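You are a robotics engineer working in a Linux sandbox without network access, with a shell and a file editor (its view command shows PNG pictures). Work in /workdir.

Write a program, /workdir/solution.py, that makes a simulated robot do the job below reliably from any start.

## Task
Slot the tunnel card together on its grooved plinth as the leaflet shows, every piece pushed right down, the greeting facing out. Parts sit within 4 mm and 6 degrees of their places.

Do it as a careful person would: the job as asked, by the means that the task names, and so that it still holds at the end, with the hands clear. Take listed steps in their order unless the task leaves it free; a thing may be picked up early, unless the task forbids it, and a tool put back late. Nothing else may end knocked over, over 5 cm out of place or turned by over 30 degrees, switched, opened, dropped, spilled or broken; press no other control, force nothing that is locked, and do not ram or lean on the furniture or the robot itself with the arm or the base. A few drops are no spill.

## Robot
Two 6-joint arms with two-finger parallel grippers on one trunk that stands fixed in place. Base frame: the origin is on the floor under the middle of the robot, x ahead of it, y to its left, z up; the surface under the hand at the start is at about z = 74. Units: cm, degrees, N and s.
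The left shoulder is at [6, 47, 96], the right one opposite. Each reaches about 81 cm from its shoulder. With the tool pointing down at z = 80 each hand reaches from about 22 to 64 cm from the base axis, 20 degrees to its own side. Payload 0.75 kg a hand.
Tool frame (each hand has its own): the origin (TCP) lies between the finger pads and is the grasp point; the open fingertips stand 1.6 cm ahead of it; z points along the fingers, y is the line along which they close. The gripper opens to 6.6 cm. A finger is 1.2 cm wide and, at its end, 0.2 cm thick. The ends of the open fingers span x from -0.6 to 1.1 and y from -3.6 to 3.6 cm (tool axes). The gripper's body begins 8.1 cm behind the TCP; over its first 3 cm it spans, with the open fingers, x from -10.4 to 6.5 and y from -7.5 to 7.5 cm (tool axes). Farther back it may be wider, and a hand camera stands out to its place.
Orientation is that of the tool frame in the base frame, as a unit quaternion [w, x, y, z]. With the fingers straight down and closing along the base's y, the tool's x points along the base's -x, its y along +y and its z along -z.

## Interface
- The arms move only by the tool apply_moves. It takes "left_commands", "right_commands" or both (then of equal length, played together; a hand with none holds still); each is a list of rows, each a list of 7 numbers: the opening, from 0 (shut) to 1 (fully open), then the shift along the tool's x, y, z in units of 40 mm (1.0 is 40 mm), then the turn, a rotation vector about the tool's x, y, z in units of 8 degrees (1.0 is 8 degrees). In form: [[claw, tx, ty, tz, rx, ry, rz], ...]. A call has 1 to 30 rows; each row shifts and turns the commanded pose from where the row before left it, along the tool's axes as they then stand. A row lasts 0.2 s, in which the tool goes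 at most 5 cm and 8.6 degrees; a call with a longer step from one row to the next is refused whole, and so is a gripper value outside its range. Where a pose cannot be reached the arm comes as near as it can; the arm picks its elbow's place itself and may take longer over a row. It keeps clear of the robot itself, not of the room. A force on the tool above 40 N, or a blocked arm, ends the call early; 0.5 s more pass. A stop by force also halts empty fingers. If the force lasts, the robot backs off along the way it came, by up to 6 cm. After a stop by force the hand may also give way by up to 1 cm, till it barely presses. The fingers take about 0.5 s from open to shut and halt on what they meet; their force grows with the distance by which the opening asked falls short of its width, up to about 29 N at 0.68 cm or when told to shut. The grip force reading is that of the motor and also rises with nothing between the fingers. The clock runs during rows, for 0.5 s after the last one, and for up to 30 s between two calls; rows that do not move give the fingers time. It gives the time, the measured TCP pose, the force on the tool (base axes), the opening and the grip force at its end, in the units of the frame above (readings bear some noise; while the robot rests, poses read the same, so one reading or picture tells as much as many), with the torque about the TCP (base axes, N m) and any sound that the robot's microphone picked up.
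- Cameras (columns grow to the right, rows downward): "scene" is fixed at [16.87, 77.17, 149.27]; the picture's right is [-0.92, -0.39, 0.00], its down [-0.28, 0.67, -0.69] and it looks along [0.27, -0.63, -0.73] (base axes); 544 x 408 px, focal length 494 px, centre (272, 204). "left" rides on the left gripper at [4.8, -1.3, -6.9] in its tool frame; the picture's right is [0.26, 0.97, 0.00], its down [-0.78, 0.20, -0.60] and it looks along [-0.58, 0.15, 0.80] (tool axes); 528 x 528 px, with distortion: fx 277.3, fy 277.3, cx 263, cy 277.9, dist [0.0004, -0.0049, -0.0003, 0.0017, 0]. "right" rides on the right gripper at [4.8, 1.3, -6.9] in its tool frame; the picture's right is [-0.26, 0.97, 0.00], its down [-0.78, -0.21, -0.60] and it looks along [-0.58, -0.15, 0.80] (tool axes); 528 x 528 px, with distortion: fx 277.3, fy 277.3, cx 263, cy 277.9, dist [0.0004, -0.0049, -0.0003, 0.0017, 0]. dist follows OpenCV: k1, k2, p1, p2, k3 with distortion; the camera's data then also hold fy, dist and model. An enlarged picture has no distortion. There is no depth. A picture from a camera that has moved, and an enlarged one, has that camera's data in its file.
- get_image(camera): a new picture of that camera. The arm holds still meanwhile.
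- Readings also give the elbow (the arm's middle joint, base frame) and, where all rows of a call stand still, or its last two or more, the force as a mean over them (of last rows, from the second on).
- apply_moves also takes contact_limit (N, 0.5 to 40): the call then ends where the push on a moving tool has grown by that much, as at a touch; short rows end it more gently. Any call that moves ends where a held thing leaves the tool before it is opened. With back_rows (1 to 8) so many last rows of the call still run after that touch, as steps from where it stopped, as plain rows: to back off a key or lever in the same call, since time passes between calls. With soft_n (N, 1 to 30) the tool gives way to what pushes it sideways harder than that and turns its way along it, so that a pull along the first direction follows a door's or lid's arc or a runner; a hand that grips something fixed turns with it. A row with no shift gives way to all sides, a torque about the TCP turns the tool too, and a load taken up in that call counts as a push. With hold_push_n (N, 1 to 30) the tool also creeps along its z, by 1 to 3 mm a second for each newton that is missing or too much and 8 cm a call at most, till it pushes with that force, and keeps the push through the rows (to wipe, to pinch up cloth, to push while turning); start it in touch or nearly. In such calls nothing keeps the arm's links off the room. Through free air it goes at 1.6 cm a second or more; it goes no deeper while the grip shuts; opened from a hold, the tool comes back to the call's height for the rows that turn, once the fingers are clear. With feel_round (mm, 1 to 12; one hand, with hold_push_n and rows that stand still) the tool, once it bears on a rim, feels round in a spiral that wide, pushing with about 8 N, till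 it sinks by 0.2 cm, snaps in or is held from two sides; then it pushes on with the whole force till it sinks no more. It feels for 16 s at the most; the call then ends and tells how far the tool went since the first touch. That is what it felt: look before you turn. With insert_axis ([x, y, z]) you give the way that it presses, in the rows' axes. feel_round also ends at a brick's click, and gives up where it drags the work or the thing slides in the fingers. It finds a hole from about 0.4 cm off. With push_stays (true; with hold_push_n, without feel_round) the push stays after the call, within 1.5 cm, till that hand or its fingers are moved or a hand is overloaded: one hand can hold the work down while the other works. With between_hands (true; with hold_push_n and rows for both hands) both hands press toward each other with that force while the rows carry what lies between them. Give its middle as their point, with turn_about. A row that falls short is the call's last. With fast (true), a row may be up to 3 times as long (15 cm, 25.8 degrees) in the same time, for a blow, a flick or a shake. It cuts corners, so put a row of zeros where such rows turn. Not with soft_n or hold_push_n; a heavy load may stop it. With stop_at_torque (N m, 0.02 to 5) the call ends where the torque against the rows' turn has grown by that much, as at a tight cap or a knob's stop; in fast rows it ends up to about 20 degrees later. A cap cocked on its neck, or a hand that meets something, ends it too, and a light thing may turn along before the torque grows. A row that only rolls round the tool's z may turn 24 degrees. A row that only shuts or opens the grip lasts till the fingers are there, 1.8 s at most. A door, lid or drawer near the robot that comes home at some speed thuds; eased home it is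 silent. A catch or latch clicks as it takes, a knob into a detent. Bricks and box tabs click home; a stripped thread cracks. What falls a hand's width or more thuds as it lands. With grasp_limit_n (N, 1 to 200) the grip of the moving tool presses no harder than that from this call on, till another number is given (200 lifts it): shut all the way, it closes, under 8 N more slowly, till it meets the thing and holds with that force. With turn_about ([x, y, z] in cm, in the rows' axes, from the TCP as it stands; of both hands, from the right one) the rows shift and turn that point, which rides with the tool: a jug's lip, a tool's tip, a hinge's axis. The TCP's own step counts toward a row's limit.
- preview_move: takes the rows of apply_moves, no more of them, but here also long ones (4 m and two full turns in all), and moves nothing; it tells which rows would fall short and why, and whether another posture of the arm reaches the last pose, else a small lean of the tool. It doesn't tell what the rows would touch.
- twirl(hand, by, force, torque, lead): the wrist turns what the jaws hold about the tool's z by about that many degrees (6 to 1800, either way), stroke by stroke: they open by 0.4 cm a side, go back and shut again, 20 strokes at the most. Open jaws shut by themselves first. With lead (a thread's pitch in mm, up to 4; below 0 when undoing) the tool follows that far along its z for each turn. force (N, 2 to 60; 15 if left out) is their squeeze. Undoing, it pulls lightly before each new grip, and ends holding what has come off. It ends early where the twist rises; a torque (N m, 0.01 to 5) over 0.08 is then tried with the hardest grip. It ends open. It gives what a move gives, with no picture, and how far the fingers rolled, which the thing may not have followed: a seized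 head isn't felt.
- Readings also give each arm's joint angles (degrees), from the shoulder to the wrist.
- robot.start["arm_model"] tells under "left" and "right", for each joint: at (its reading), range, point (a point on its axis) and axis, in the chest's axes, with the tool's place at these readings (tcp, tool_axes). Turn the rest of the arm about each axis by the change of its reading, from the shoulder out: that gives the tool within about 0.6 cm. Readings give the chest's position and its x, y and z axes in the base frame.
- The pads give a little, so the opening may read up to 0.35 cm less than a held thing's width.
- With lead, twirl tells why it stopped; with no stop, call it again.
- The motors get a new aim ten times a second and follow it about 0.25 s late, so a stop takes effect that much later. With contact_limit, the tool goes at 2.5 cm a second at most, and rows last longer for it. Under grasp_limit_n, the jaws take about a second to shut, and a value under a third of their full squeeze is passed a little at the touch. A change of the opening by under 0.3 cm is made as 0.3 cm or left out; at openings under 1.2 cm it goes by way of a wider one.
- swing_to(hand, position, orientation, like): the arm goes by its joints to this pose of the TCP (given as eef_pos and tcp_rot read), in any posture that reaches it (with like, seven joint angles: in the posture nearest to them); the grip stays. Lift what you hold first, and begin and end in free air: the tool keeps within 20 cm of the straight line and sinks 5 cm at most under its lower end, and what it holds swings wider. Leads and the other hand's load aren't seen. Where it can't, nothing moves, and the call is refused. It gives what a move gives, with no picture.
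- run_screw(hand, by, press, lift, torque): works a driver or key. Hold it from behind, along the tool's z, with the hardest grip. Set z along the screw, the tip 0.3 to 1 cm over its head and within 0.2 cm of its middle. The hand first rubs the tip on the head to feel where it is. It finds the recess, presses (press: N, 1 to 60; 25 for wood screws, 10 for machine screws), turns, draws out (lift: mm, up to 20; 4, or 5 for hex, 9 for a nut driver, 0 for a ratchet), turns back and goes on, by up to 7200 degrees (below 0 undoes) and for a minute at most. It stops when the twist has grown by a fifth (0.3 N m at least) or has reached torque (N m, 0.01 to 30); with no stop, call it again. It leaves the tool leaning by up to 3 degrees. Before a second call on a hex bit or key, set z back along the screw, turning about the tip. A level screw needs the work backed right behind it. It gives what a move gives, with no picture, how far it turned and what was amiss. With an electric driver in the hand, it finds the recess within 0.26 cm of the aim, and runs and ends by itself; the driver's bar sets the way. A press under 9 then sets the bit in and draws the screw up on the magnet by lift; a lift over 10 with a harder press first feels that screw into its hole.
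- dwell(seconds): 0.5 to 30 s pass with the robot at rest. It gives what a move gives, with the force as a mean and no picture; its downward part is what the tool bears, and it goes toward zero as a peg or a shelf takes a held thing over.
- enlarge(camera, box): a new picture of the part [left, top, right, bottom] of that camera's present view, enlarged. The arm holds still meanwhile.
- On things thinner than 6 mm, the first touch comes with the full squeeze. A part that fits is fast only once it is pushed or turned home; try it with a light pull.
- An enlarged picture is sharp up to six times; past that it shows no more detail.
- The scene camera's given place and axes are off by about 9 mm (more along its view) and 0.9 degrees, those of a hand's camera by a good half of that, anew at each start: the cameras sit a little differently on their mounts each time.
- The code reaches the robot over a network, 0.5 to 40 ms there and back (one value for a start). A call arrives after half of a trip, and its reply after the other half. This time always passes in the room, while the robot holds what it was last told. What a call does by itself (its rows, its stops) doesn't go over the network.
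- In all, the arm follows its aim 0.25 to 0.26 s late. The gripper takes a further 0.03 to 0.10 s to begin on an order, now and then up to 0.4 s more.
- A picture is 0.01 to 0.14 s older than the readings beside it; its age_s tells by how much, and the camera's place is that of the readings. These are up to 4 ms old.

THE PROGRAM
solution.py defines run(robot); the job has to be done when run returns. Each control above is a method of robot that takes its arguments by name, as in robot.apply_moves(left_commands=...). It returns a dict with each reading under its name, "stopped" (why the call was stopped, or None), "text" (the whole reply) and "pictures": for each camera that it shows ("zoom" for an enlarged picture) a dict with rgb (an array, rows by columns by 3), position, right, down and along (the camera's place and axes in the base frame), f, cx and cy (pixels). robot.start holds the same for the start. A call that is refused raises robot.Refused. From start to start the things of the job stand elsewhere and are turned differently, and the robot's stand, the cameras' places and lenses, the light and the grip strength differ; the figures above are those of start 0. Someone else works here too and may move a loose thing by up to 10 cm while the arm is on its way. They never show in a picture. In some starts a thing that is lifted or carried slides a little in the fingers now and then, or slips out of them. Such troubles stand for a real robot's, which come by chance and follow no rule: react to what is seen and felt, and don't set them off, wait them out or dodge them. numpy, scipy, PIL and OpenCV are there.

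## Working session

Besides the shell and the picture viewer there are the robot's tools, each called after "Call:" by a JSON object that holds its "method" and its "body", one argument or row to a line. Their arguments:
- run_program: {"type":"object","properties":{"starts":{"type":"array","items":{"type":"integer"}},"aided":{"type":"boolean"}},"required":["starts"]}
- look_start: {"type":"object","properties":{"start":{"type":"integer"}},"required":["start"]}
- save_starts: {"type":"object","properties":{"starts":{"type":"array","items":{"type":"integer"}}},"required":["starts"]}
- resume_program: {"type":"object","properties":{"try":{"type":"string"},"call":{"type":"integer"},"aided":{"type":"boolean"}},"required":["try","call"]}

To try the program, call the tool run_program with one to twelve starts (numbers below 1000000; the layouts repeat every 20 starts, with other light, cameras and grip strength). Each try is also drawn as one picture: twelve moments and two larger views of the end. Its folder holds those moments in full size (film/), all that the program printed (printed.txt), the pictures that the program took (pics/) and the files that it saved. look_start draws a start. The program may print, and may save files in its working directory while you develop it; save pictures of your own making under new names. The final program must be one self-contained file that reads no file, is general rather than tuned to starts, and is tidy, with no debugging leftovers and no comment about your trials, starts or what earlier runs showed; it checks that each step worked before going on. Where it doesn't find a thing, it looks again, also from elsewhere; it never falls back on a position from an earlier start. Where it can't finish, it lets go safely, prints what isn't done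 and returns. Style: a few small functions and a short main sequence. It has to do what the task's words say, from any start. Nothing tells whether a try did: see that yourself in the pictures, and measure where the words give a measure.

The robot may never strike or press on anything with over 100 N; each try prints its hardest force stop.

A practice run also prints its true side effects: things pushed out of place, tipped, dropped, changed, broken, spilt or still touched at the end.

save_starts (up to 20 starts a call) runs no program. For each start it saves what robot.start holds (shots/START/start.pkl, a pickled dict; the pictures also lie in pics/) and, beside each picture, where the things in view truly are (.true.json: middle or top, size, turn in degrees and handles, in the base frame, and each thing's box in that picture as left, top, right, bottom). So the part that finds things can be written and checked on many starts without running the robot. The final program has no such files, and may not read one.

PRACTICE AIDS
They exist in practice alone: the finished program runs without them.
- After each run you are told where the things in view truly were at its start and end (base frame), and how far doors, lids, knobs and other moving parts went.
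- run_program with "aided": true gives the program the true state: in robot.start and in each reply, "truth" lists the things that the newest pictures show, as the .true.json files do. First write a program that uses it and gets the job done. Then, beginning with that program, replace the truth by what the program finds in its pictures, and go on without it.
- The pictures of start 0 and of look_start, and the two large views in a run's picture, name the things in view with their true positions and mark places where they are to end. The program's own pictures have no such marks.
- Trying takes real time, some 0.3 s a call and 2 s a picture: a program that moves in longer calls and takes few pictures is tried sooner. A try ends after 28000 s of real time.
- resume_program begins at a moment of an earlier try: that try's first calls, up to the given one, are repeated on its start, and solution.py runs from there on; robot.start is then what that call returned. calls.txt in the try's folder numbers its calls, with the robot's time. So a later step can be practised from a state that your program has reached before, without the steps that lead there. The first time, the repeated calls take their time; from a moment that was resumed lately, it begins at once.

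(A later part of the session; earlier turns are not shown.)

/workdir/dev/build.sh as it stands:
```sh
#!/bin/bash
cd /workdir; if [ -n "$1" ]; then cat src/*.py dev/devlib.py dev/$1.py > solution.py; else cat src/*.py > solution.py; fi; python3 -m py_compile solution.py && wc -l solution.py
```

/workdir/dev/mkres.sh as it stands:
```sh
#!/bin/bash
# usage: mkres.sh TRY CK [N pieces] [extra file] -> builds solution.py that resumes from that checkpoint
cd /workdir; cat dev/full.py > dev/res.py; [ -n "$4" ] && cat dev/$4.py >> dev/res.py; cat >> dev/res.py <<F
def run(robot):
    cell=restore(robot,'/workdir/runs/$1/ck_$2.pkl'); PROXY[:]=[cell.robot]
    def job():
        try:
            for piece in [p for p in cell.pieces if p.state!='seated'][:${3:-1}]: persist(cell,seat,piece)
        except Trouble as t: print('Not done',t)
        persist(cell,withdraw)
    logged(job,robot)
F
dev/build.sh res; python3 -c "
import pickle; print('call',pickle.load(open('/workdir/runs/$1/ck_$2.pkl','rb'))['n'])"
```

```bash
cd /workdir; cat > dev/tr.sh <<'E'
grep "^lean" runs/$1*/log.txt | sed 's/P [01].* d \(\[.*\]\) at \(.*\)/ d\1/; s/CATCH.*//; s/0\././g; s/  */ /g; s/ -\?[0-9]*,\(-\?[0-9]*,-\?[0-9]*\)/ \1/g; s/|-\?[0-9]*,/|/g' | cut -c1-250
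E
bash dev/tr.sh 038; dev/mkres.sh 035_start51 pink 1 x11
```

```text
lean 8: 2,-45 0,-33 0,-28 -1,-16 -3,8 -6,16 -12,24|-42,21|-61,8|-67,-4|-84,4|-83,5|-84,3 d[-.01 .04 -. -.93 -.18 .09]
lean 4: 1,-52 1,-42 0,-34 -1,-16 -1,-9 -0,1 -3,15 -6,28 -9,33|-42,22|-55,11|-70,4|-74,10|-78,5|-80,5 d[ .02 . -. -.82 -.06 .05]
lean 12: 2,-35 -2,-27 -2,-23 -1,-11 -4,7 -4,13 -7,36 -7,42 -6,47 0,63|4,15|-1,14|-1,0
lean 8: 1,-39 1,-34 -2,-23 -4,-14 -1,1 -5,11 -14,26|-43,17|-55,13|-60,5|-71,8|-73,7|-85,5 d[-. .02 -.01 -.52 -.04 -.02]
lean 4: 4,-38 -2,-34 -1,-24 -2,-15 -1,-4 -1,-2 -1,9 -6,28|-31,20|-46,18|-52,2|-68,10|-72,4|-76,4 d[ .01 .02 -. -.69 -.01 .06]
lean 12: 7,-43 5,-46 3,-34 3,-24 3,-13 1,0 2,11 -6,27|-34,15|-45,8|-54,1|-73,4|-66,5|-72,2 d[-.02 .02 . -.45 -.1 -.05]
lean 8: 4,-32 2,-29 2,-10 0,-4 -1,10 -2,21 -12,28|-41,26|-54,12|-60,8|-78,7|-80,3|-78,6 d[-. -. -. -.48 .06 .02]
lean 4: 3,-37 2,-34 4,-22 -1,-12 -2,-10 -2,2 -0,16 -1,23 -10,36|-52,22|-61,19|-69,1|-81,11|-80,4|-86,3 d[ .01 .01 -. -.6 -.02 .1 ]
lean 12: 4,-34 1,-18 -0,-11 -0,8 -8,21|-32,20|-48,11|-62,5|-70,7|-73,7|-78,3 d[-.03 . . -.43 .02 -.17]
lean 8: 5,-38 2,-31 0,-15 2,-4 -3,16 -7,24|-35,21|-46,17|-47,8|-70,8|-71,5|-80,7 d[-.02 .02 -. -.55 .04 .09]
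lean 4: -1,-32 -3,-35 -2,-19 -4,-14 -1,5 -2,12 -2,15 -5,34 -3,39 -2,61|-2,12|-3,-5|-3,-14
lean 12: 2,-32 -1,-27 -1,-18 -1,-16 -1,-1 -6,22 -11,26|-39,17|-45,15|-49,-3|-70,16|-70,10|-80,4 d[-. -. . -.48 .12 -.05]
lean 8: 5,-47 2,-39 1,-30 -3,-17 2,-12 -2,7 -8,25|-38,18|-51,12|-57,-1|-80,1|-83,6|-80,8 d[-.02 .01 -. -.09 .06 .09]
lean 4: 8,-34 5,-34 4,-30 2,-10 -0,11 1,16 1,16 -10,35|-38,26|-52,11|-65,5|-72,7|-81,8|-82,1 d[ .02 -.01 -.01 -.43 -.02 -.06]
lean 12: 5,-46 3,-44 2,-21 -0,-14 2,2 -1,12 -9,23|-30,21|-55,13|-64,8|-84,11|-77,5|-77,5 d[ . -. -.01 -.41 .12 -.07]
1616 solution.py
call 239
```

```bash
cd /workdir; ls; wc -l src/*.py; cat src/a_base.py src/b_arm.py
```

```text
__pycache__
dev
lay.py
lay.txt
lay2.py
pics
runs
shots
solution.py
src
src_bak_0535
start0
  102 src/a_base.py
  189 src/b_arm.py
  172 src/c_vision.py
   58 src/d_plinth.py
   95 src/e_pieces.py
  158 src/f_cell.py
   97 src/g_calibrate.py
   77 src/h_survey.py
  132 src/i_push.py
  153 src/j_pick.py
  173 src/k_insert.py
   68 src/z_main.py
 1474 total
"""Slots the tunnel card together on its plinth, in the leaflet's order.

Units are cm and degrees; poses are 4 x 4 matrices.
"""
import itertools
from dataclasses import dataclass

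import cv2
import numpy as np
from numpy.linalg import inv, norm
from scipy.linalg import eigh
from scipy.optimize import least_squares, linear_sum_assignment
from scipy.spatial import ConvexHull
from scipy.spatial.transform import Rotation


class Trouble(Exception):
    """A step that could not be done."""


# ---------------------------------------------------------------- poses

def pose(axes, place=(0, 0, 0)):
    out = np.eye(4)
    out[:3, :3], out[:3, 3] = axes, place
    return out


def shift(x=0.0, y=0.0, z=0.0):
    return pose(np.eye(3), (x, y, z))


def turn(axis, degrees):
    i, j = {"x": (1, 2), "y": (2, 0), "z": (0, 1)}[axis]
    c, s = np.cos(np.radians(degrees)), np.sin(np.radians(degrees))
    out = np.eye(4)
    out[i, i], out[i, j], out[j, i], out[j, j] = c, -s, s, c
    return out


def twist(v):
    """The pose of a shift v[:3] and a rotation vector v[3:]."""
    return pose(Rotation.from_rotvec(v[3:6], degrees=True).as_matrix(), v[:3])


def untwist(T):
    return np.r_[T[:3, 3], Rotation.from_matrix(T[:3, :3]).as_rotvec(degrees=True)]


def apply(T, points):
    return np.asarray(points, float) @ T[:3, :3].T + T[:3, 3]


def heading(T):
    return np.degrees(np.arctan2(T[1, 0], T[0, 0]))


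def level(T, height):
    """T laid flat at a height."""
    return shift(T[0, 3], T[1, 3], height) @ turn("z", heading(T))


def wrap(degrees):
    return (degrees + 180) % 360 - 180


def between(start, end, step, swing=7.0):
    """Poses along the straight way from start to end, without the start."""
    way = untwist(inv(start) @ end)
    count = max(1, int(np.ceil(max(norm(way[:3]) / step, norm(way[3:]) / swing))))
    return [start @ twist(way * k / count) for k in range(1, count + 1)]


class Body:
    """A convex body: its corners and the planes that bound it."""

    def __init__(self, corners, planes=None):
        self.corners = np.array(corners, float)
        if planes is None:
            planes = np.unique(ConvexHull(self.corners).equations.round(6), axis=0)
        self.planes = planes

    def at(self, T):
        return Body(apply(T, self.corners), self.planes @ inv(T))

    def distance(self, points):
        return (points @ self.planes[:, :3].T + self.planes[:, 3]).max(1).min(initial=99.0)

    def hides(self, eye, points):
        slope = (points - eye) @ self.planes[:, :3].T + 1e-12
        cut = -(self.planes[:, :3] @ eye + self.planes[:, 3]) / slope
        return np.where(slope < 0, cut, 0).max(1) < np.where(slope > 0, cut, 1).min(1).clip(max=1)

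    def cloud(self):
        """Points spread through the body."""
        a, b = self.corners[np.array(np.triu_indices(len(self.corners)))]
        long = norm(a - b, axis=1) > 12
        return np.vstack([(a + b) / 2, (3 * a + b)[long] / 4, (a + 3 * b)[long] / 4])


def block(low, high):
    return Body([(x, y, z) for x in (low[0], high[0]) for y in (low[1], high[1]) for z in (low[2], high[2])])


# ---------------------------------------------------------------- the arms

ELBOW, FOREARM, HAND = np.array([5.95, 0, 30.0]), 30.0, 19.98
JOINT_LOW = np.array([-170, -40, 25, -150, 12, -168])
JOINT_HIGH = np.array([170, 67, 172, 150, 121, 168])
CAMERA_TWIST = {"left": (4.763, -1.269, -6.9, -31.16, -23.98, 72.4),
                "right": (4.763, 1.269, -6.9, -25.69, -33.35, 100.77)}
FRICTION = np.array([0.18, 1.0, 0.4, 0.25, 0.27, 0.18])
FULL_OPENING, TIP = 6.6, 1.6
DOWN = turn("y", 180)

FINGER = Body([(x, y, z) for z, half, ys in ((TIP, 0.65, (0, 0.2)), (-3.7, 2.3, (0.2, 2.5)),
                                             (-5.4, 2.9, (0.3, 2.8)), (-7.3, 2.3, (0.3, 2.8)))
               for x in (-half, half) for y in ys])
RAIL = Body([(x, y, z) for x, z in ((-1.8, -7.3), (1.8, -7.3), (2.1, -9.9), (-3, -9.9)) for y in (-7.5, 7.5)])
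HOUSING = Body([(x, y, z) for x, z in ((-2.5, -8.6), (-10.4, -9.5), (-11.3, -11.8), (-7.2, -13.7), (-2.5, -13.2))
                for y in (-2.3, 2.3)])
CAMERA_CASE = block((2.0, -1.2, -9.4), (6.4, 1.2, -7.0))
WRIST = block((-3.7, -3.5, -23.0), (3.0, 3.5, -9.9))
STAND_FRONT, STAND_TOP = 18.2, 84.2
STAND = block((-20, -50, 60), (STAND_FRONT, 50, STAND_TOP))
LINK = block((-3.5, -3.5, -3.0), (3.5, 3.5, FOREARM))


class Arm:
    """One arm. Its poses are true ones: the readings put right by self.errors, which holds
    the twist of its stand, the offsets of its six joints and the twist of its camera."""

    def __init__(self, robot, side):
        self.robot, self.side, self.sign = robot, side, 1 if side == "right" else -1
        model = robot.start["arm_model"][side]
        self.shoulder = np.add(model["point"][1], np.round(robot.start["chest position"], 1))
        self.lens = robot.start["pictures"][side]
        self.mount = twist(np.array(CAMERA_TWIST[side]))
        self.errors = np.zeros(18)
        self.take(robot.start)
        self.aim = self.command = self.joints
        self.opening, self.sag, self.sense = self.width, np.zeros(6), np.zeros(6)
        self.load = self.hold = None

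    def elbow(self, q):
        return shift(*self.shoulder) @ turn("z", self.sign * q[0]) @ turn("y", q[1]) @ shift(*ELBOW) @ turn("y", q[2])

    def forward(self, q):
        wrist = turn("z", self.sign * q[3]) @ turn("y", q[4]) @ turn("z", self.sign * q[5])
        return self.elbow(q) @ shift(z=FOREARM) @ wrist @ shift(z=HAND)

    def inverse(self, T):
        w = apply(T, (0, 0, -HAND)) - self.shoulder
        upper, crank = norm(ELBOW), np.degrees(np.arctan2(ELBOW[0], ELBOW[2]))
        bend = np.arccos(np.clip((w @ w - upper ** 2 - FOREARM ** 2) / (2 * upper * FOREARM), -1, 1))
        swing = np.degrees(np.arctan2(w[1], w[0]))
        lean = np.degrees(np.arctan2(norm(w[:2]), w[2])
                          - np.arctan2(FOREARM * np.sin(bend), upper + FOREARM * np.cos(bend)))
        W = (turn("z", swing) @ turn("y", lean + np.degrees(bend))).T @ T
        roll, pitch, spin = np.degrees([np.arctan2(W[1, 2], W[0, 2]), np.arccos(np.clip(W[2, 2], -1, 1)),
                                        np.arctan2(W[2, 1], -W[2, 0])])
        return np.array([self.sign * swing, lean - crank, np.degrees(bend) + crank,
                         self.sign * roll, pitch, self.sign * spin])

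    def tool_at(self, q, errors=None):
        errors = self.errors if errors is None else errors
        return twist(errors[:6]) @ self.forward(q + errors[6:12])

    def camera_at(self, q, errors=None):
        errors = self.errors if errors is None else errors
        return self.tool_at(q, errors) @ self.mount @ twist(errors[12:])

    def joints_for(self, T):
        return self.inverse(inv(twist(self.errors[:6])) @ T) - self.errors[6:12]

    def slack(self, q):
        """How many degrees these joints are from the nearest limit."""
        return min((q - JOINT_LOW).min(), (JOINT_HIGH - q).min())

    @property
    def tool(self):
        return self.tool_at(self.joints)

    @property
    def carried(self):
        """The pose of the piece in the fingers."""
        return self.tool @ self.hold

    @property
    def gripping(self):
        return self.opening == 0 and self.width > 0.05

    @staticmethod
    def fingers(T, opening):
        return [FINGER.at(T @ np.diag([1, side, 1, 1]) @ shift(y=max(opening, 0) / 2)) for side in (1, -1)]

    def hand(self, T, opening):
        return [*self.fingers(T, opening), RAIL.at(T), HOUSING.at(T), WRIST.at(T),
                CAMERA_CASE.at(T @ shift(y=1.4 * self.sign))]

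    def bodies(self, q, opening, laden=True):
        T = self.tool_at(q)
        load = [self.load.kind.body.at(T @ self.hold)] if self.load and laden else []
        return [*self.hand(T, opening), LINK.at(self.elbow(q)), *load]

    def take(self, reply):
        """Keeps a reply's readings."""
        w, x, y, z = reply[self.side + "_tcp_rot"]
        self.joints = self.inverse(pose(Rotation.from_quat((x, y, z, w)).as_matrix(), reply[self.side + "_eef_pos"]))
        self.width = reply[self.side + "_width"]
        self.force = np.array(reply[self.side + "_wrist_force"])
        self.reply = reply

    def play(self, aims, rest=0, opening=None):
        """Runs through joint aims, one a row, with a lead for the joints' sag and friction.
        Then it rests for some rows, in which the fingers go to the opening; the last of them takes
        the lead for friction off, under which the joints would creep on."""
        rows, last = [], self.forward(self.command)
        for index, aim in enumerate(aims + aims[-1:] * rest):
            if index >= len(aims) and opening is not None:
                self.opening = opening
            self.sense = np.clip(self.sense + (aim - self.aim) / 0.06, -1, 1)
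            if rest and index == len(aims) + rest - 1:
                self.sense = np.zeros(6)
            self.aim, self.command = aim, aim + self.sag + FRICTION * self.sense
            for T in between(last, self.forward(self.command), 4.8, 8.4):
                way, last = untwist(inv(last) @ T), T
                rows.append([min(1.0, self.opening / FULL_OPENING), *(way[:3] / 4).tolist(), *(way[3:] / 8).tolist()])
        for first in range(0, len(rows), 30):
            reply = self.robot.apply_moves(**{self.side + "_commands": rows[first:first + 30]})
            self.take(reply)
            if reply["stopped"] or f"{self.side} hand out" in reply["text"]:
                self.anchor()
                raise Trouble(f"the {self.side} arm was held up: {reply['stopped'] or 'out of reach'}")

    def anchor(self):
        """Makes the present pose the commanded one."""
        self.aim = self.command = self.joints
        self.sense = np.zeros(6)
        try:
            self.take(self.robot.swing_to(hand=self.side, position=self.reply[self.side + "_eef_pos"],
                                          orientation=self.reply[self.side + "_tcp_rot"],
                                          like=self.reply[self.side + "_joint angles"]))
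        except self.robot.Refused:
            pass

    def learn_sag(self, share=0.4):
        self.sag = self.sag + share * np.clip(self.aim - self.joints, -1, 1)

    def move(self, *poses, step=1.5, rest=0):
        self.play(self.line(*poses, step=step), rest)

    def settle(self, T, onward, point=(0, 0, TIP), tolerance=0.1):
        """Brings a point of the tool to where T has it, ready to go on toward the pose onward."""
        q = self.joints_for(T)
        run_up = np.sign(self.joints_for(onward) - q) * (0.3, 0.3, 0.35, 0.5, 0.5, 0.5)
        for _ in range(5):
            self.play([q - run_up * k for k in (1, 1, 0.67, 0.33, 0)])
            if norm(apply(self.tool, point) - apply(T, point)) < tolerance:
                break
            self.learn_sag(0.7)

    def line(self, *poses, step):
        """Joint aims through poses on straight lines, by step cm a row."""
        aims, last = [], self.tool_at(self.aim)
        for goal in poses:
            aims += [self.joints_for(T) for T in between(last, goal, step)]
            last = goal
        if min(map(self.slack, aims)) < -4:
            raise Trouble(f"the {self.side} arm does not reach {last[:3, 3].round(1)}")
        return aims

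    def grip(self, opening):
        self.opening = opening
        self.play([self.aim], rest=1)

    def look(self, points=None, margin=1.0):
        """An enlarged picture that holds these points, as far as the camera sees them."""
        size, f = self.lens["rgb"].shape[0], self.lens["f"]
        box = [0, 0, size, size]
        if points is not None:
            seen = apply(inv(self.camera_at(self.joints)), points)
            depth = np.maximum(seen[:, 2:], 2.0)
            pixels = np.clip(f * seen[:, :2] / depth + (self.lens["cx"], self.lens["cy"]), 0, size)
            half = int(np.clip(np.ptp(pixels, axis=0).max() / 2 + margin * f / np.median(depth), size / 12, size / 2))
            middle = np.clip((pixels.min(0) + pixels.max(0)) / 2, half, size - half).astype(int)
            box = np.r_[middle - half, middle + half].tolist()
        picture = self.robot.enlarge(camera=self.side, box=box)["pictures"]["zoom"]
        axes = Rotation.from_matrix(np.c_[picture["right"], picture["down"], picture["along"]]).as_matrix()
        self.joints = self.inverse(pose(axes, picture["position"]) @ inv(self.mount))
        return View(picture, self.camera_at(self.joints), self.joints, [STAND, *self.fingers(self.tool, self.width)])
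```

```bash
cd /workdir; cat src/c_vision.py src/d_plinth.py src/e_pieces.py
```

```text
# ---------------------------------------------------------------- fitting shapes to pictures

class View:
    """A picture without distortion, its camera's pose and the bodies that block its sight."""

    def __init__(self, picture, camera, joints=None, blockers=()):
        self.rgb = picture["rgb"]
        self.f, self.centre = picture["f"], np.array([picture["cx"], picture["cy"]]) - 0.5
        self.camera, self.joints, self.blockers = camera, joints, list(blockers)

    def pixels(self, points):
        seen = apply(inv(self.camera), points)
        return self.f * seen[..., :2] / np.maximum(seen[..., 2:], 1e-3) + self.centre

    def colours(self, pixels):
        """The colours at an array of pixels; nan outside the picture."""
        pixels = np.clip(pixels, -9, 9999).astype(np.float32)
        return cv2.remap(np.float32(self.rgb), pixels[..., 0], pixels[..., 1], cv2.INTER_LINEAR,
                         borderValue=(np.nan,) * 3)

    def sees(self, points, blockers=()):
        pixels, eye = self.pixels(points), self.camera[:3, 3]
        free = np.all((pixels > 4) & (pixels < np.array(self.rgb.shape[1::-1]) - 5), axis=1)
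        for body in [*self.blockers, *blockers]:
            free &= ~body.hides(eye, points)
        return free

    def plan(self, T, half, scale):
        """The picture laid onto the plane z = 0 of T, scale pixels a cm; half gives its half sizes."""
        x, y = np.meshgrid(*[(np.arange(2 * h * scale) + 0.5) / scale - h for h in half])
        return self.colours(self.pixels(apply(T, np.dstack([x, y, 0 * x]))))


def edge(start, end, spacing, dark=0.0, weight=1.0):
    """Points along a straight edge: rows of place, direction, dark side and weight.
    dark is 1 where the darker side lies to the left seen from above, 0 where it is not known."""
    start, way = np.array(start, float), np.subtract(end, start)
    count = max(1, round(norm(way) / spacing))
    places = start + (np.arange(count)[:, None] + 0.5) / count * way
    return np.c_[places, np.tile([*(way / norm(way)), dark, weight], (count, 1))]


class Slab:
    """A flat body: its outline, counter-clockwise, is drawn out from z = low to z = high.
    marks are further edges on it; covers are bodies that ride on it and hide parts of it."""

    def __init__(self, outline, low, high, spacing=0.5, marks=(), covers=()):
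        self.low, self.high, self.covers = low, high, covers
        ring = np.c_[np.array(outline, float), np.zeros(len(outline))]
        self.rim = np.vstack([edge(a, b, spacing) for a, b in zip(ring, np.roll(ring, -1, axis=0))])
        self.marks = np.vstack([np.zeros((0, 8)), *marks])
        self.body = Body(np.vstack([ring + (0, 0, low), ring + (0, 0, high)]))
        skin = np.vstack([self.rim[:, :3] * size for size in (1, 0.7, 0.4)]) + (0, 0, high)
        self.skin = skin[np.unique(np.round(skin / 0.6), axis=0, return_index=True)[1]]

    def edges(self, eye):
        """The edge points that an eye sees."""
        near, far = (self.high, self.low) if eye[2] > (self.low + self.high) / 2 else (self.low, self.high)
        sight = eye - self.rim[:, :3]
        facing = (sight[:, 0] * self.rim[:, 4] - sight[:, 1] * self.rim[:, 3]) / norm(sight, axis=1) > 0.1
        rise = np.eye(8)[2]
        rows = np.vstack([self.rim + near * rise, self.rim[facing] + far * rise, self.marks])
        for body in self.covers:
            rows = rows[~body.hides(eye, rows[:, :3])]
        return rows


class Group:
    """Shapes that keep their poses to each other."""

    def __init__(self, parts):
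        self.parts = parts

    def edges(self, eye):
        rows = [(shape.edges(apply(inv(T), eye)), T) for shape, T in self.parts]
        return np.vstack([np.c_[apply(T, e[:, :3]), e[:, 3:6] @ T[:3, :3].T, e[:, 6:]] for e, T in rows])


def rounded(half_x, half_y, radius):
    return [(sx * (half_x - radius) + radius * np.cos(a), sy * (half_y - radius) + radius * np.sin(a))
            for quarter, (sx, sy) in enumerate(((1, 1), (-1, 1), (-1, -1), (1, -1)))
            for a in np.radians(90 * quarter + np.array([0, 45, 90]))]


def scan(view, T, edges, reach, blockers):
    """Reads the contrast across each visible edge point, reach pixels to both sides, in half pixels.
    Gives it with the points' weights and their motion across the edge for a twist of T."""
    edges = edges[view.sees(apply(T, edges[:, :3]), blockers)]
    if not len(edges):
        return np.zeros((0, 4 * reach + 5)), np.zeros(0), np.zeros((0, 6))
    at = view.pixels(apply(T, edges[:, :3]))
    along = view.pixels(apply(T, edges[:, :3] + 0.01 * edges[:, 3:6])) - at
    along /= norm(along, axis=1, keepdims=True) + 1e-12
    across = along[:, ::-1] * (-1, 1)
    line = at[:, None] + np.arange(-reach - 1.5, reach + 1.6, 0.5)[None, :, None] * across[:, None]
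    colours = sum(view.colours(line + k * along[:, None]) for k in (-1, 0, 1)) / 3
    change = (colours[:, 2:] - colours[:, :-2]) / np.sqrt(colours[:, 1:-1].mean(2, keepdims=True) + 20)
    contrast = np.where(edges[:, 6:7] == 0, norm(change, axis=2), change.sum(2) * edges[:, 6:7] / 1.7)
    contrast = cv2.GaussianBlur(np.nan_to_num(contrast).clip(0), (5, 1), 1.0)
    local = inv(view.camera) @ T
    seen = apply(local, edges[:, :3])
    pull = np.c_[across, -(across * seen[:, :2]).sum(1) / seen[:, 2]] * view.f / seen[:, 2:] @ local[:3, :3]
    return contrast, edges[:, 7], np.c_[pull, np.radians(np.cross(edges[:, :3], pull))]


def scan_all(views, shape, T, reach, blockers):
    parts = [scan(v, T, shape.edges(apply(inv(T), v.camera[:3, 3])), reach, blockers) for v in views]
    return [np.concatenate(part) for part in zip(*parts)]


def best_twist(contrast, weight, motion, spread):
    """Searches twists of about this spread for the one that lays most points on edges."""
    rng = np.random.default_rng(0)
    middle, rows = contrast.shape[1] // 2, np.arange(len(contrast))
    peaks = np.minimum(contrast, 1.5) * (contrast >= cv2.dilate(contrast, np.ones((1, 5))))
    tries = rng.normal(size=(2000, 6)) * spread
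    for blur in np.geomspace(max(middle / 10, 2), 1.5, 5):
        merit = peaks
        for gap in range(1, int(2 * blur) + 1):
            merit = np.maximum(merit, cv2.dilate(peaks, np.ones((1, 2 * gap + 1))) * np.exp(-(gap / blur) ** 2 / 2))
        cells = np.clip(np.rint(middle + 2 * tries @ motion.T).astype(int), 0, 2 * middle)
        score = merit[rows, cells] @ weight / weight.sum() - 0.004 * ((tries / spread) ** 2).sum(1)
        best = tries[np.argsort(-score)[:40]]
        stiffness = motion.T @ motion / len(motion) * (6 / blur) ** 2 + np.diag(9 / spread ** 2)
        tries = np.repeat(best, 30, axis=0)
        tries += rng.normal(size=tries.shape) @ np.linalg.cholesky(inv(stiffness)).T
        tries[:len(best)] = best
    return best[0]


@dataclass
class Fit:
    pose: np.ndarray
    share: float           # the share of the visible edge points that lie on edges in the pictures
    least: float           # that share for the way of moving in which it is least
    stiffness: np.ndarray  # the inverse covariance of the pose's twist


def fit(views, shape, guess, spread, blockers=()):
    """Fits a shape's edges to the views, from a guess that is off by about the twist spread."""
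    spread, T = np.array(spread, float), guess
    _, weight, motion = scan_all(views, shape, T, 1, blockers)
    if len(weight) < 8:
        return Fit(guess, 0.0, 0.0, np.diag(spread ** -2))
    reach = int(np.clip(2.5 * np.percentile(norm(motion * spread, axis=1), 80), 4, 70))
    T = T @ twist(best_twist(*scan_all(views, shape, T, reach, blockers), spread))
    for reach, tolerance in ((3, 2.0), (2, 1.0), (2, 0.6)):
        contrast, weight, motion = scan_all(views, shape, T, reach, blockers)
        if len(weight) < 8:
            return Fit(guess, 0.0, 0.0, np.diag(spread ** -2))
        rows, top = np.arange(len(weight)), contrast[:, 1:-1].argmax(1) + 1
        before, peak, after = (contrast[rows, top + k] for k in (-1, 0, 1))
        found = (peak > 0.3) & (peak >= before) & (peak >= after)
        offset = (top - contrast.shape[1] // 2 + (before - after) / (2 * (before - 2 * peak + after) - 1e-9) * found) / 2
        drift, step = untwist(inv(guess) @ T), np.zeros(6)
        for _ in range(4):
            miss = offset - motion @ step
            trust = found * weight / (1 + (miss / tolerance) ** 2) ** 2
            stiffness = motion.T @ (motion * trust[:, None]) + np.diag(spread ** -2)
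            step = np.linalg.solve(stiffness, motion.T @ (trust * offset) - drift / spread ** 2)
        T = T @ twist(step)
    agreed = weight * (found & (abs(miss) < 0.8))
    told, possible = (motion.T @ (motion * w[:, None]) + np.diag(spread ** -2) for w in (agreed, weight))
    return Fit(T, agreed.sum() / weight.sum(), eigh(told, possible, eigvals_only=True)[0], stiffness)


def nearest_fit(views, shape, guess, spreads, blockers=()):
    """Fits with wider and wider spreads; a wider one is believed only if it matches clearly better."""
    fits = [fit(views, shape, guess, spread, blockers) for spread in spreads]
    return fits[np.argmax([found.share - 0.06 * rank for rank, found in enumerate(fits)])]


# ---------------------------------------------------------------- the plinth

GROOVE_HALF = 0.123


class Plinth(Slab):
    """Origin in the middle of the top, x along the grooves, y to the back."""
    half, height = np.array([8.0, 7.5]), 2.4
    grooves = [(0, 5.8 - 2 * k, 6.57) for k in range(5)] + [(-5.3, -4.2, 0.85), (5.3, -4.2, 0.85), (0, -6.2, 3.655)]

    def __init__(self, pieces=()):
        marks, filled = [], [piece.groove for piece in pieces]
        for index, (x, y, half) in enumerate(self.grooves):
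            if index not in filled:
                c = np.array([(-half, -GROOVE_HALF, 0), (half, -GROOVE_HALF, 0),
                              (half, GROOVE_HALF, 0), (-half, GROOVE_HALF, 0)]) + (x, y, 0)
                marks += [edge(c[k - 1], c[k], 0.7, dark=1, weight=1 if k % 2 else 3) for k in range(4)]
        cards = [piece.kind.body.at(piece.seat) for piece in pieces]
        super().__init__(rounded(*self.half, 0.4), -self.height, 0.0, 0.7, marks, cards)


def plinth_patterns(scale):
    """What the plinth's top looks like from above: where it is brown, and where it has dark lines."""
    x, y = np.meshgrid(*[(np.arange(24 * scale) + 0.5) / scale - 12] * 2)
    top = (abs(x) < Plinth.half[0]) & (abs(y) < Plinth.half[1])
    rim = (abs(x) < Plinth.half[0] + 1.5) & (abs(y) < Plinth.half[1] + 1.5) & ~top
    lines = sum((abs(x - a) < half) & (abs(y - b) < 0.2) for a, b, half in Plinth.grooves)
    lines = cv2.GaussianBlur(lines.astype(np.float32), (0, 0), 0.2 * scale)
    return ((top / top.sum() - 0.5 * rim / rim.sum()).astype(np.float32),
            (lines / lines.sum() - top / top.sum()).astype(np.float32))


def detect_plinth(view, near, half, shape, spread, blockers=()):
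    """Searches the level of the point near, half cm to each side of it, for the plinth."""
    scale = 6
    colours = np.nan_to_num(view.plan(shift(*near), (half + 12, half + 12), scale), nan=50) + 6
    smooth = cv2.morphologyEx(colours, cv2.MORPH_CLOSE, np.ones((5, 5)))
    brown = np.clip((np.log(smooth[..., 0] / smooth[..., 2]) - 0.1) / 0.2, 0, 1)
    dark = np.clip(np.log(smooth.sum(2) / colours.sum(2)) / 0.6, 0, 1) * brown
    top, lines = plinth_patterns(scale)
    hits = []
    for angle in range(0, 360, 4):
        spin = cv2.getRotationMatrix2D((12 * scale - 0.5,) * 2, -angle, 1)
        score = (cv2.matchTemplate(brown, cv2.warpAffine(top, spin, top.shape), cv2.TM_CCORR)
                 + 3 * cv2.matchTemplate(dark, cv2.warpAffine(lines, spin, top.shape), cv2.TM_CCORR))
        _, value, _, place = cv2.minMaxLoc(score)
        hits.append((value, angle, place))
    _, angle, place = max(hits)
    guess = shift(*near) @ shift(*(np.array(place) / scale - half)) @ turn("z", angle)
    fits = []
    for quarter, y in ((0, 0), (2, 0), (0, 1.5), (0, -1.5), (2, 1.5), (2, -1.5), (1, 0), (3, 0)):
        T = guess @ turn("z", 90 * quarter) @ shift(y=y)
        fits.append(fit([view], shape, fit([view], shape, T, spread, blockers).pose, np.array(spread) / 2, blockers))
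        if fits[-1].least > 0.65:
            break
    return max(fits, key=lambda f: f.share + f.least)



# ---------------------------------------------------------------- the pieces and their holders

HALF_CARD, HOLDER_HEIGHT, GROOVE_DEPTH = 0.1, 1.1, 1.2
NOTCH_X, NOTCH_DEPTH, SLOT_DEPTH = 5.14, 0.8, 1.1
UPRIGHT = turn("x", 90)


def mirrored(right_half):
    return [*right_half, *((-x, y) for x, y in reversed(right_half))]


class Kind(Slab):
    """A cut of card. Origin in the middle of its lower edge, x to the right, y up, z to the front.
    face: where its colour is read; grips: fingertip places and the hand's tilts there, best first;
    tip: the angle at which it is set on one toe, an end of its lower edge, to find its groove."""

    def __init__(self, right_half, spacing, face, grips, tip=0):
        super().__init__(mirrored(right_half), -HALF_CARD, HALF_CARD, spacing)
        self.toe, self.foot = (max(x for x, y in right_half if y <= top) for top in (0, 0.3))
        self.height = max(y for _, y in right_half)
        slot = edge(*((x, -GROOVE_HALF, HOLDER_HEIGHT) for x in (-self.foot, self.foot)), spacing)
        self.holder = Slab(rounded(self.foot + 0.72, 0.92, 0.3), 0, HOLDER_HEIGHT, spacing,
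                           [slot], [self.body.at(UPRIGHT)])
        self.face = np.array([(x, y, HALF_CARD) for x, y in mirrored(list(itertools.product(*face)))])
        self.grips, self.tip = grips, tip


def comb():
    slot = [(0.14, SLOT_DEPTH), (0.14, 0.45), (0.5, 0)]
    return slot + [(x + dx, y) for x in (2, 4) for dx, y in [(-a, b) for a, b in slot[::-1]] + slot] + [(5, 0), (5, 3.4)]


KINDS = {
    "panel": Kind([(6.3, 0), (6.5, 0.3), (6.5, 11.2), (5.49, 11.2), (5.29, 10.8), (5.29, 10.4), (4.99, 10.4),
                   (4.99, 10.8), (4.79, 11.2)], 0.35, face=((5.2, 5.5, 5.8), np.arange(4, 9.5, 0.3)),
                  grips=[(5.1, 9.8, tilt) for tilt in (45, 55, 35, 65, 25)], tip=5),
    "strip": Kind(comb(), 0.25, face=(np.arange(0.2, 4.8, 0.4), (2.2, 2.6)),
                  grips=[(x, 2.3, tilt) for x in (-0.6, 1.4) for tilt in (20, 10, 30, 40)] + [(3.6, 2.2, 50)]),
    "butterfly": Kind([(0.6, 0), (0.8, 0.3), (0.8, 3.62), (1.0, 3.68), (1.25, 3.9), (1.35, 4.2), (1.3, 4.42),
                       (1.5, 4.47), (1.65, 4.65), (1.85, 5.0), (2.15, 5.27), (2.45, 5.45), (2.58, 5.68), (2.5, 5.9),
                       (2.25, 6.0), (1.6, 5.98), (1.0, 5.8), (0.55, 5.52), (0.15, 5.2), (0.1, 5.4)], 0.15,
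                      face=(np.arange(0.05, 1.2, 0.12), np.arange(4, 5.2, 0.12)),
                      grips=[(0.9, 4.8, tilt) for tilt in (45, 55, 35, 62)], tip=8),
    "plaque": Kind([(3.4, 0), (3.6, 0.3), (3.6, 3.6)], 0.2, face=(np.arange(0.2, 3.4, 0.4), (2.2, 2.8)),
                   grips=[(x, 2.65, tilt) for tilt in (0, 5, 15) for x in (-1, 1)] + [(2.6, 2.4, 45), (2.6, 2.4, 58)],
                   tip=5),
}

# In the leaflet's order: name, cut, colour as log ratios of red and blue to green, groove.
PIECES = {
    "yellow back panel": ("panel", (0.12, -0.48), 0),
    "purple frame": ("panel", (0.38, 0.64), 1),
    "green frame": ("panel", (-0.13, -0.32), 2),
    "pink frame": ("panel", (0.32, 0.1), 3),
    "white frame": ("panel", (0.03, -0.06), 4),
    "left strip": ("strip", (0.15, 0.17), None),
    "right strip": ("strip", (0.15, 0.17), None),
    "orange butterfly": ("butterfly", (0.23, -0.27), 5),
    "blue butterfly": ("butterfly", (-0.04, 0.05), 6),
    "greeting plaque": ("plaque", (0.08, -0.16), 7),
}

# The holders of the project board, from its middle: x to the right, y to the back.
BOARD_HALF = np.array([40.0, 14.0])
HOLDERS = [("panel", -31.8, 10), ("panel", -31.8, 0.5), ("panel", -31.8, -9), ("panel", 31.8, 10),
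           ("panel", 31.8, 0.5), ("strip", -16.8, 5), ("strip", -16.8, -4.5), ("plaque", 16.8, 3),
           ("butterfly", 17, -9), ("butterfly", 29, -9)]


class Piece:
    """A piece. berth: its holder's pose on the board; seat: its pose on the plinth;
    holder, pose: where the holder and the piece were last seen.
    Its state goes from waiting (in the holder) by held and standing (at its seat, unchecked) to seated."""

    def __init__(self, name, berth):
        cut, _, self.groove = PIECES[name]
        self.name, self.kind, self.berth = name, KINDS[cut], berth
        self.holder, self.pose, self.state = None, None, "waiting"
        if self.groove is None:
            height = KINDS["panel"].height - GROOVE_DEPTH - NOTCH_DEPTH - SLOT_DEPTH
            place = shift(-NOTCH_X if name.startswith("left") else NOTCH_X, Plinth.grooves[2][1], height)
            self.seats = [place @ turn("z", angle) @ UPRIGHT for angle in (90, -90)]
            self.depth = NOTCH_DEPTH + SLOT_DEPTH
        else:
            self.seats = [shift(*Plinth.grooves[self.groove][:2], -GROOVE_DEPTH) @ UPRIGHT]
            self.depth = GROOVE_DEPTH
        self.seat = self.seats[0]

    def tipped(self, side, lean, ahead, height, share=1.0):
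        """The piece's pose in its seat's frame, tipped onto the toe on one side, by a share of its angle,
        and leaning forward. The toe lies ahead of the groove's middle and at a height over its mouth."""
        toe, angle = shift(x=side * self.kind.toe), -side * share * self.kind.tip
        return shift(0, self.depth + height, ahead) @ toe @ turn("x", lean) @ turn("z", angle) @ inv(toe)
```

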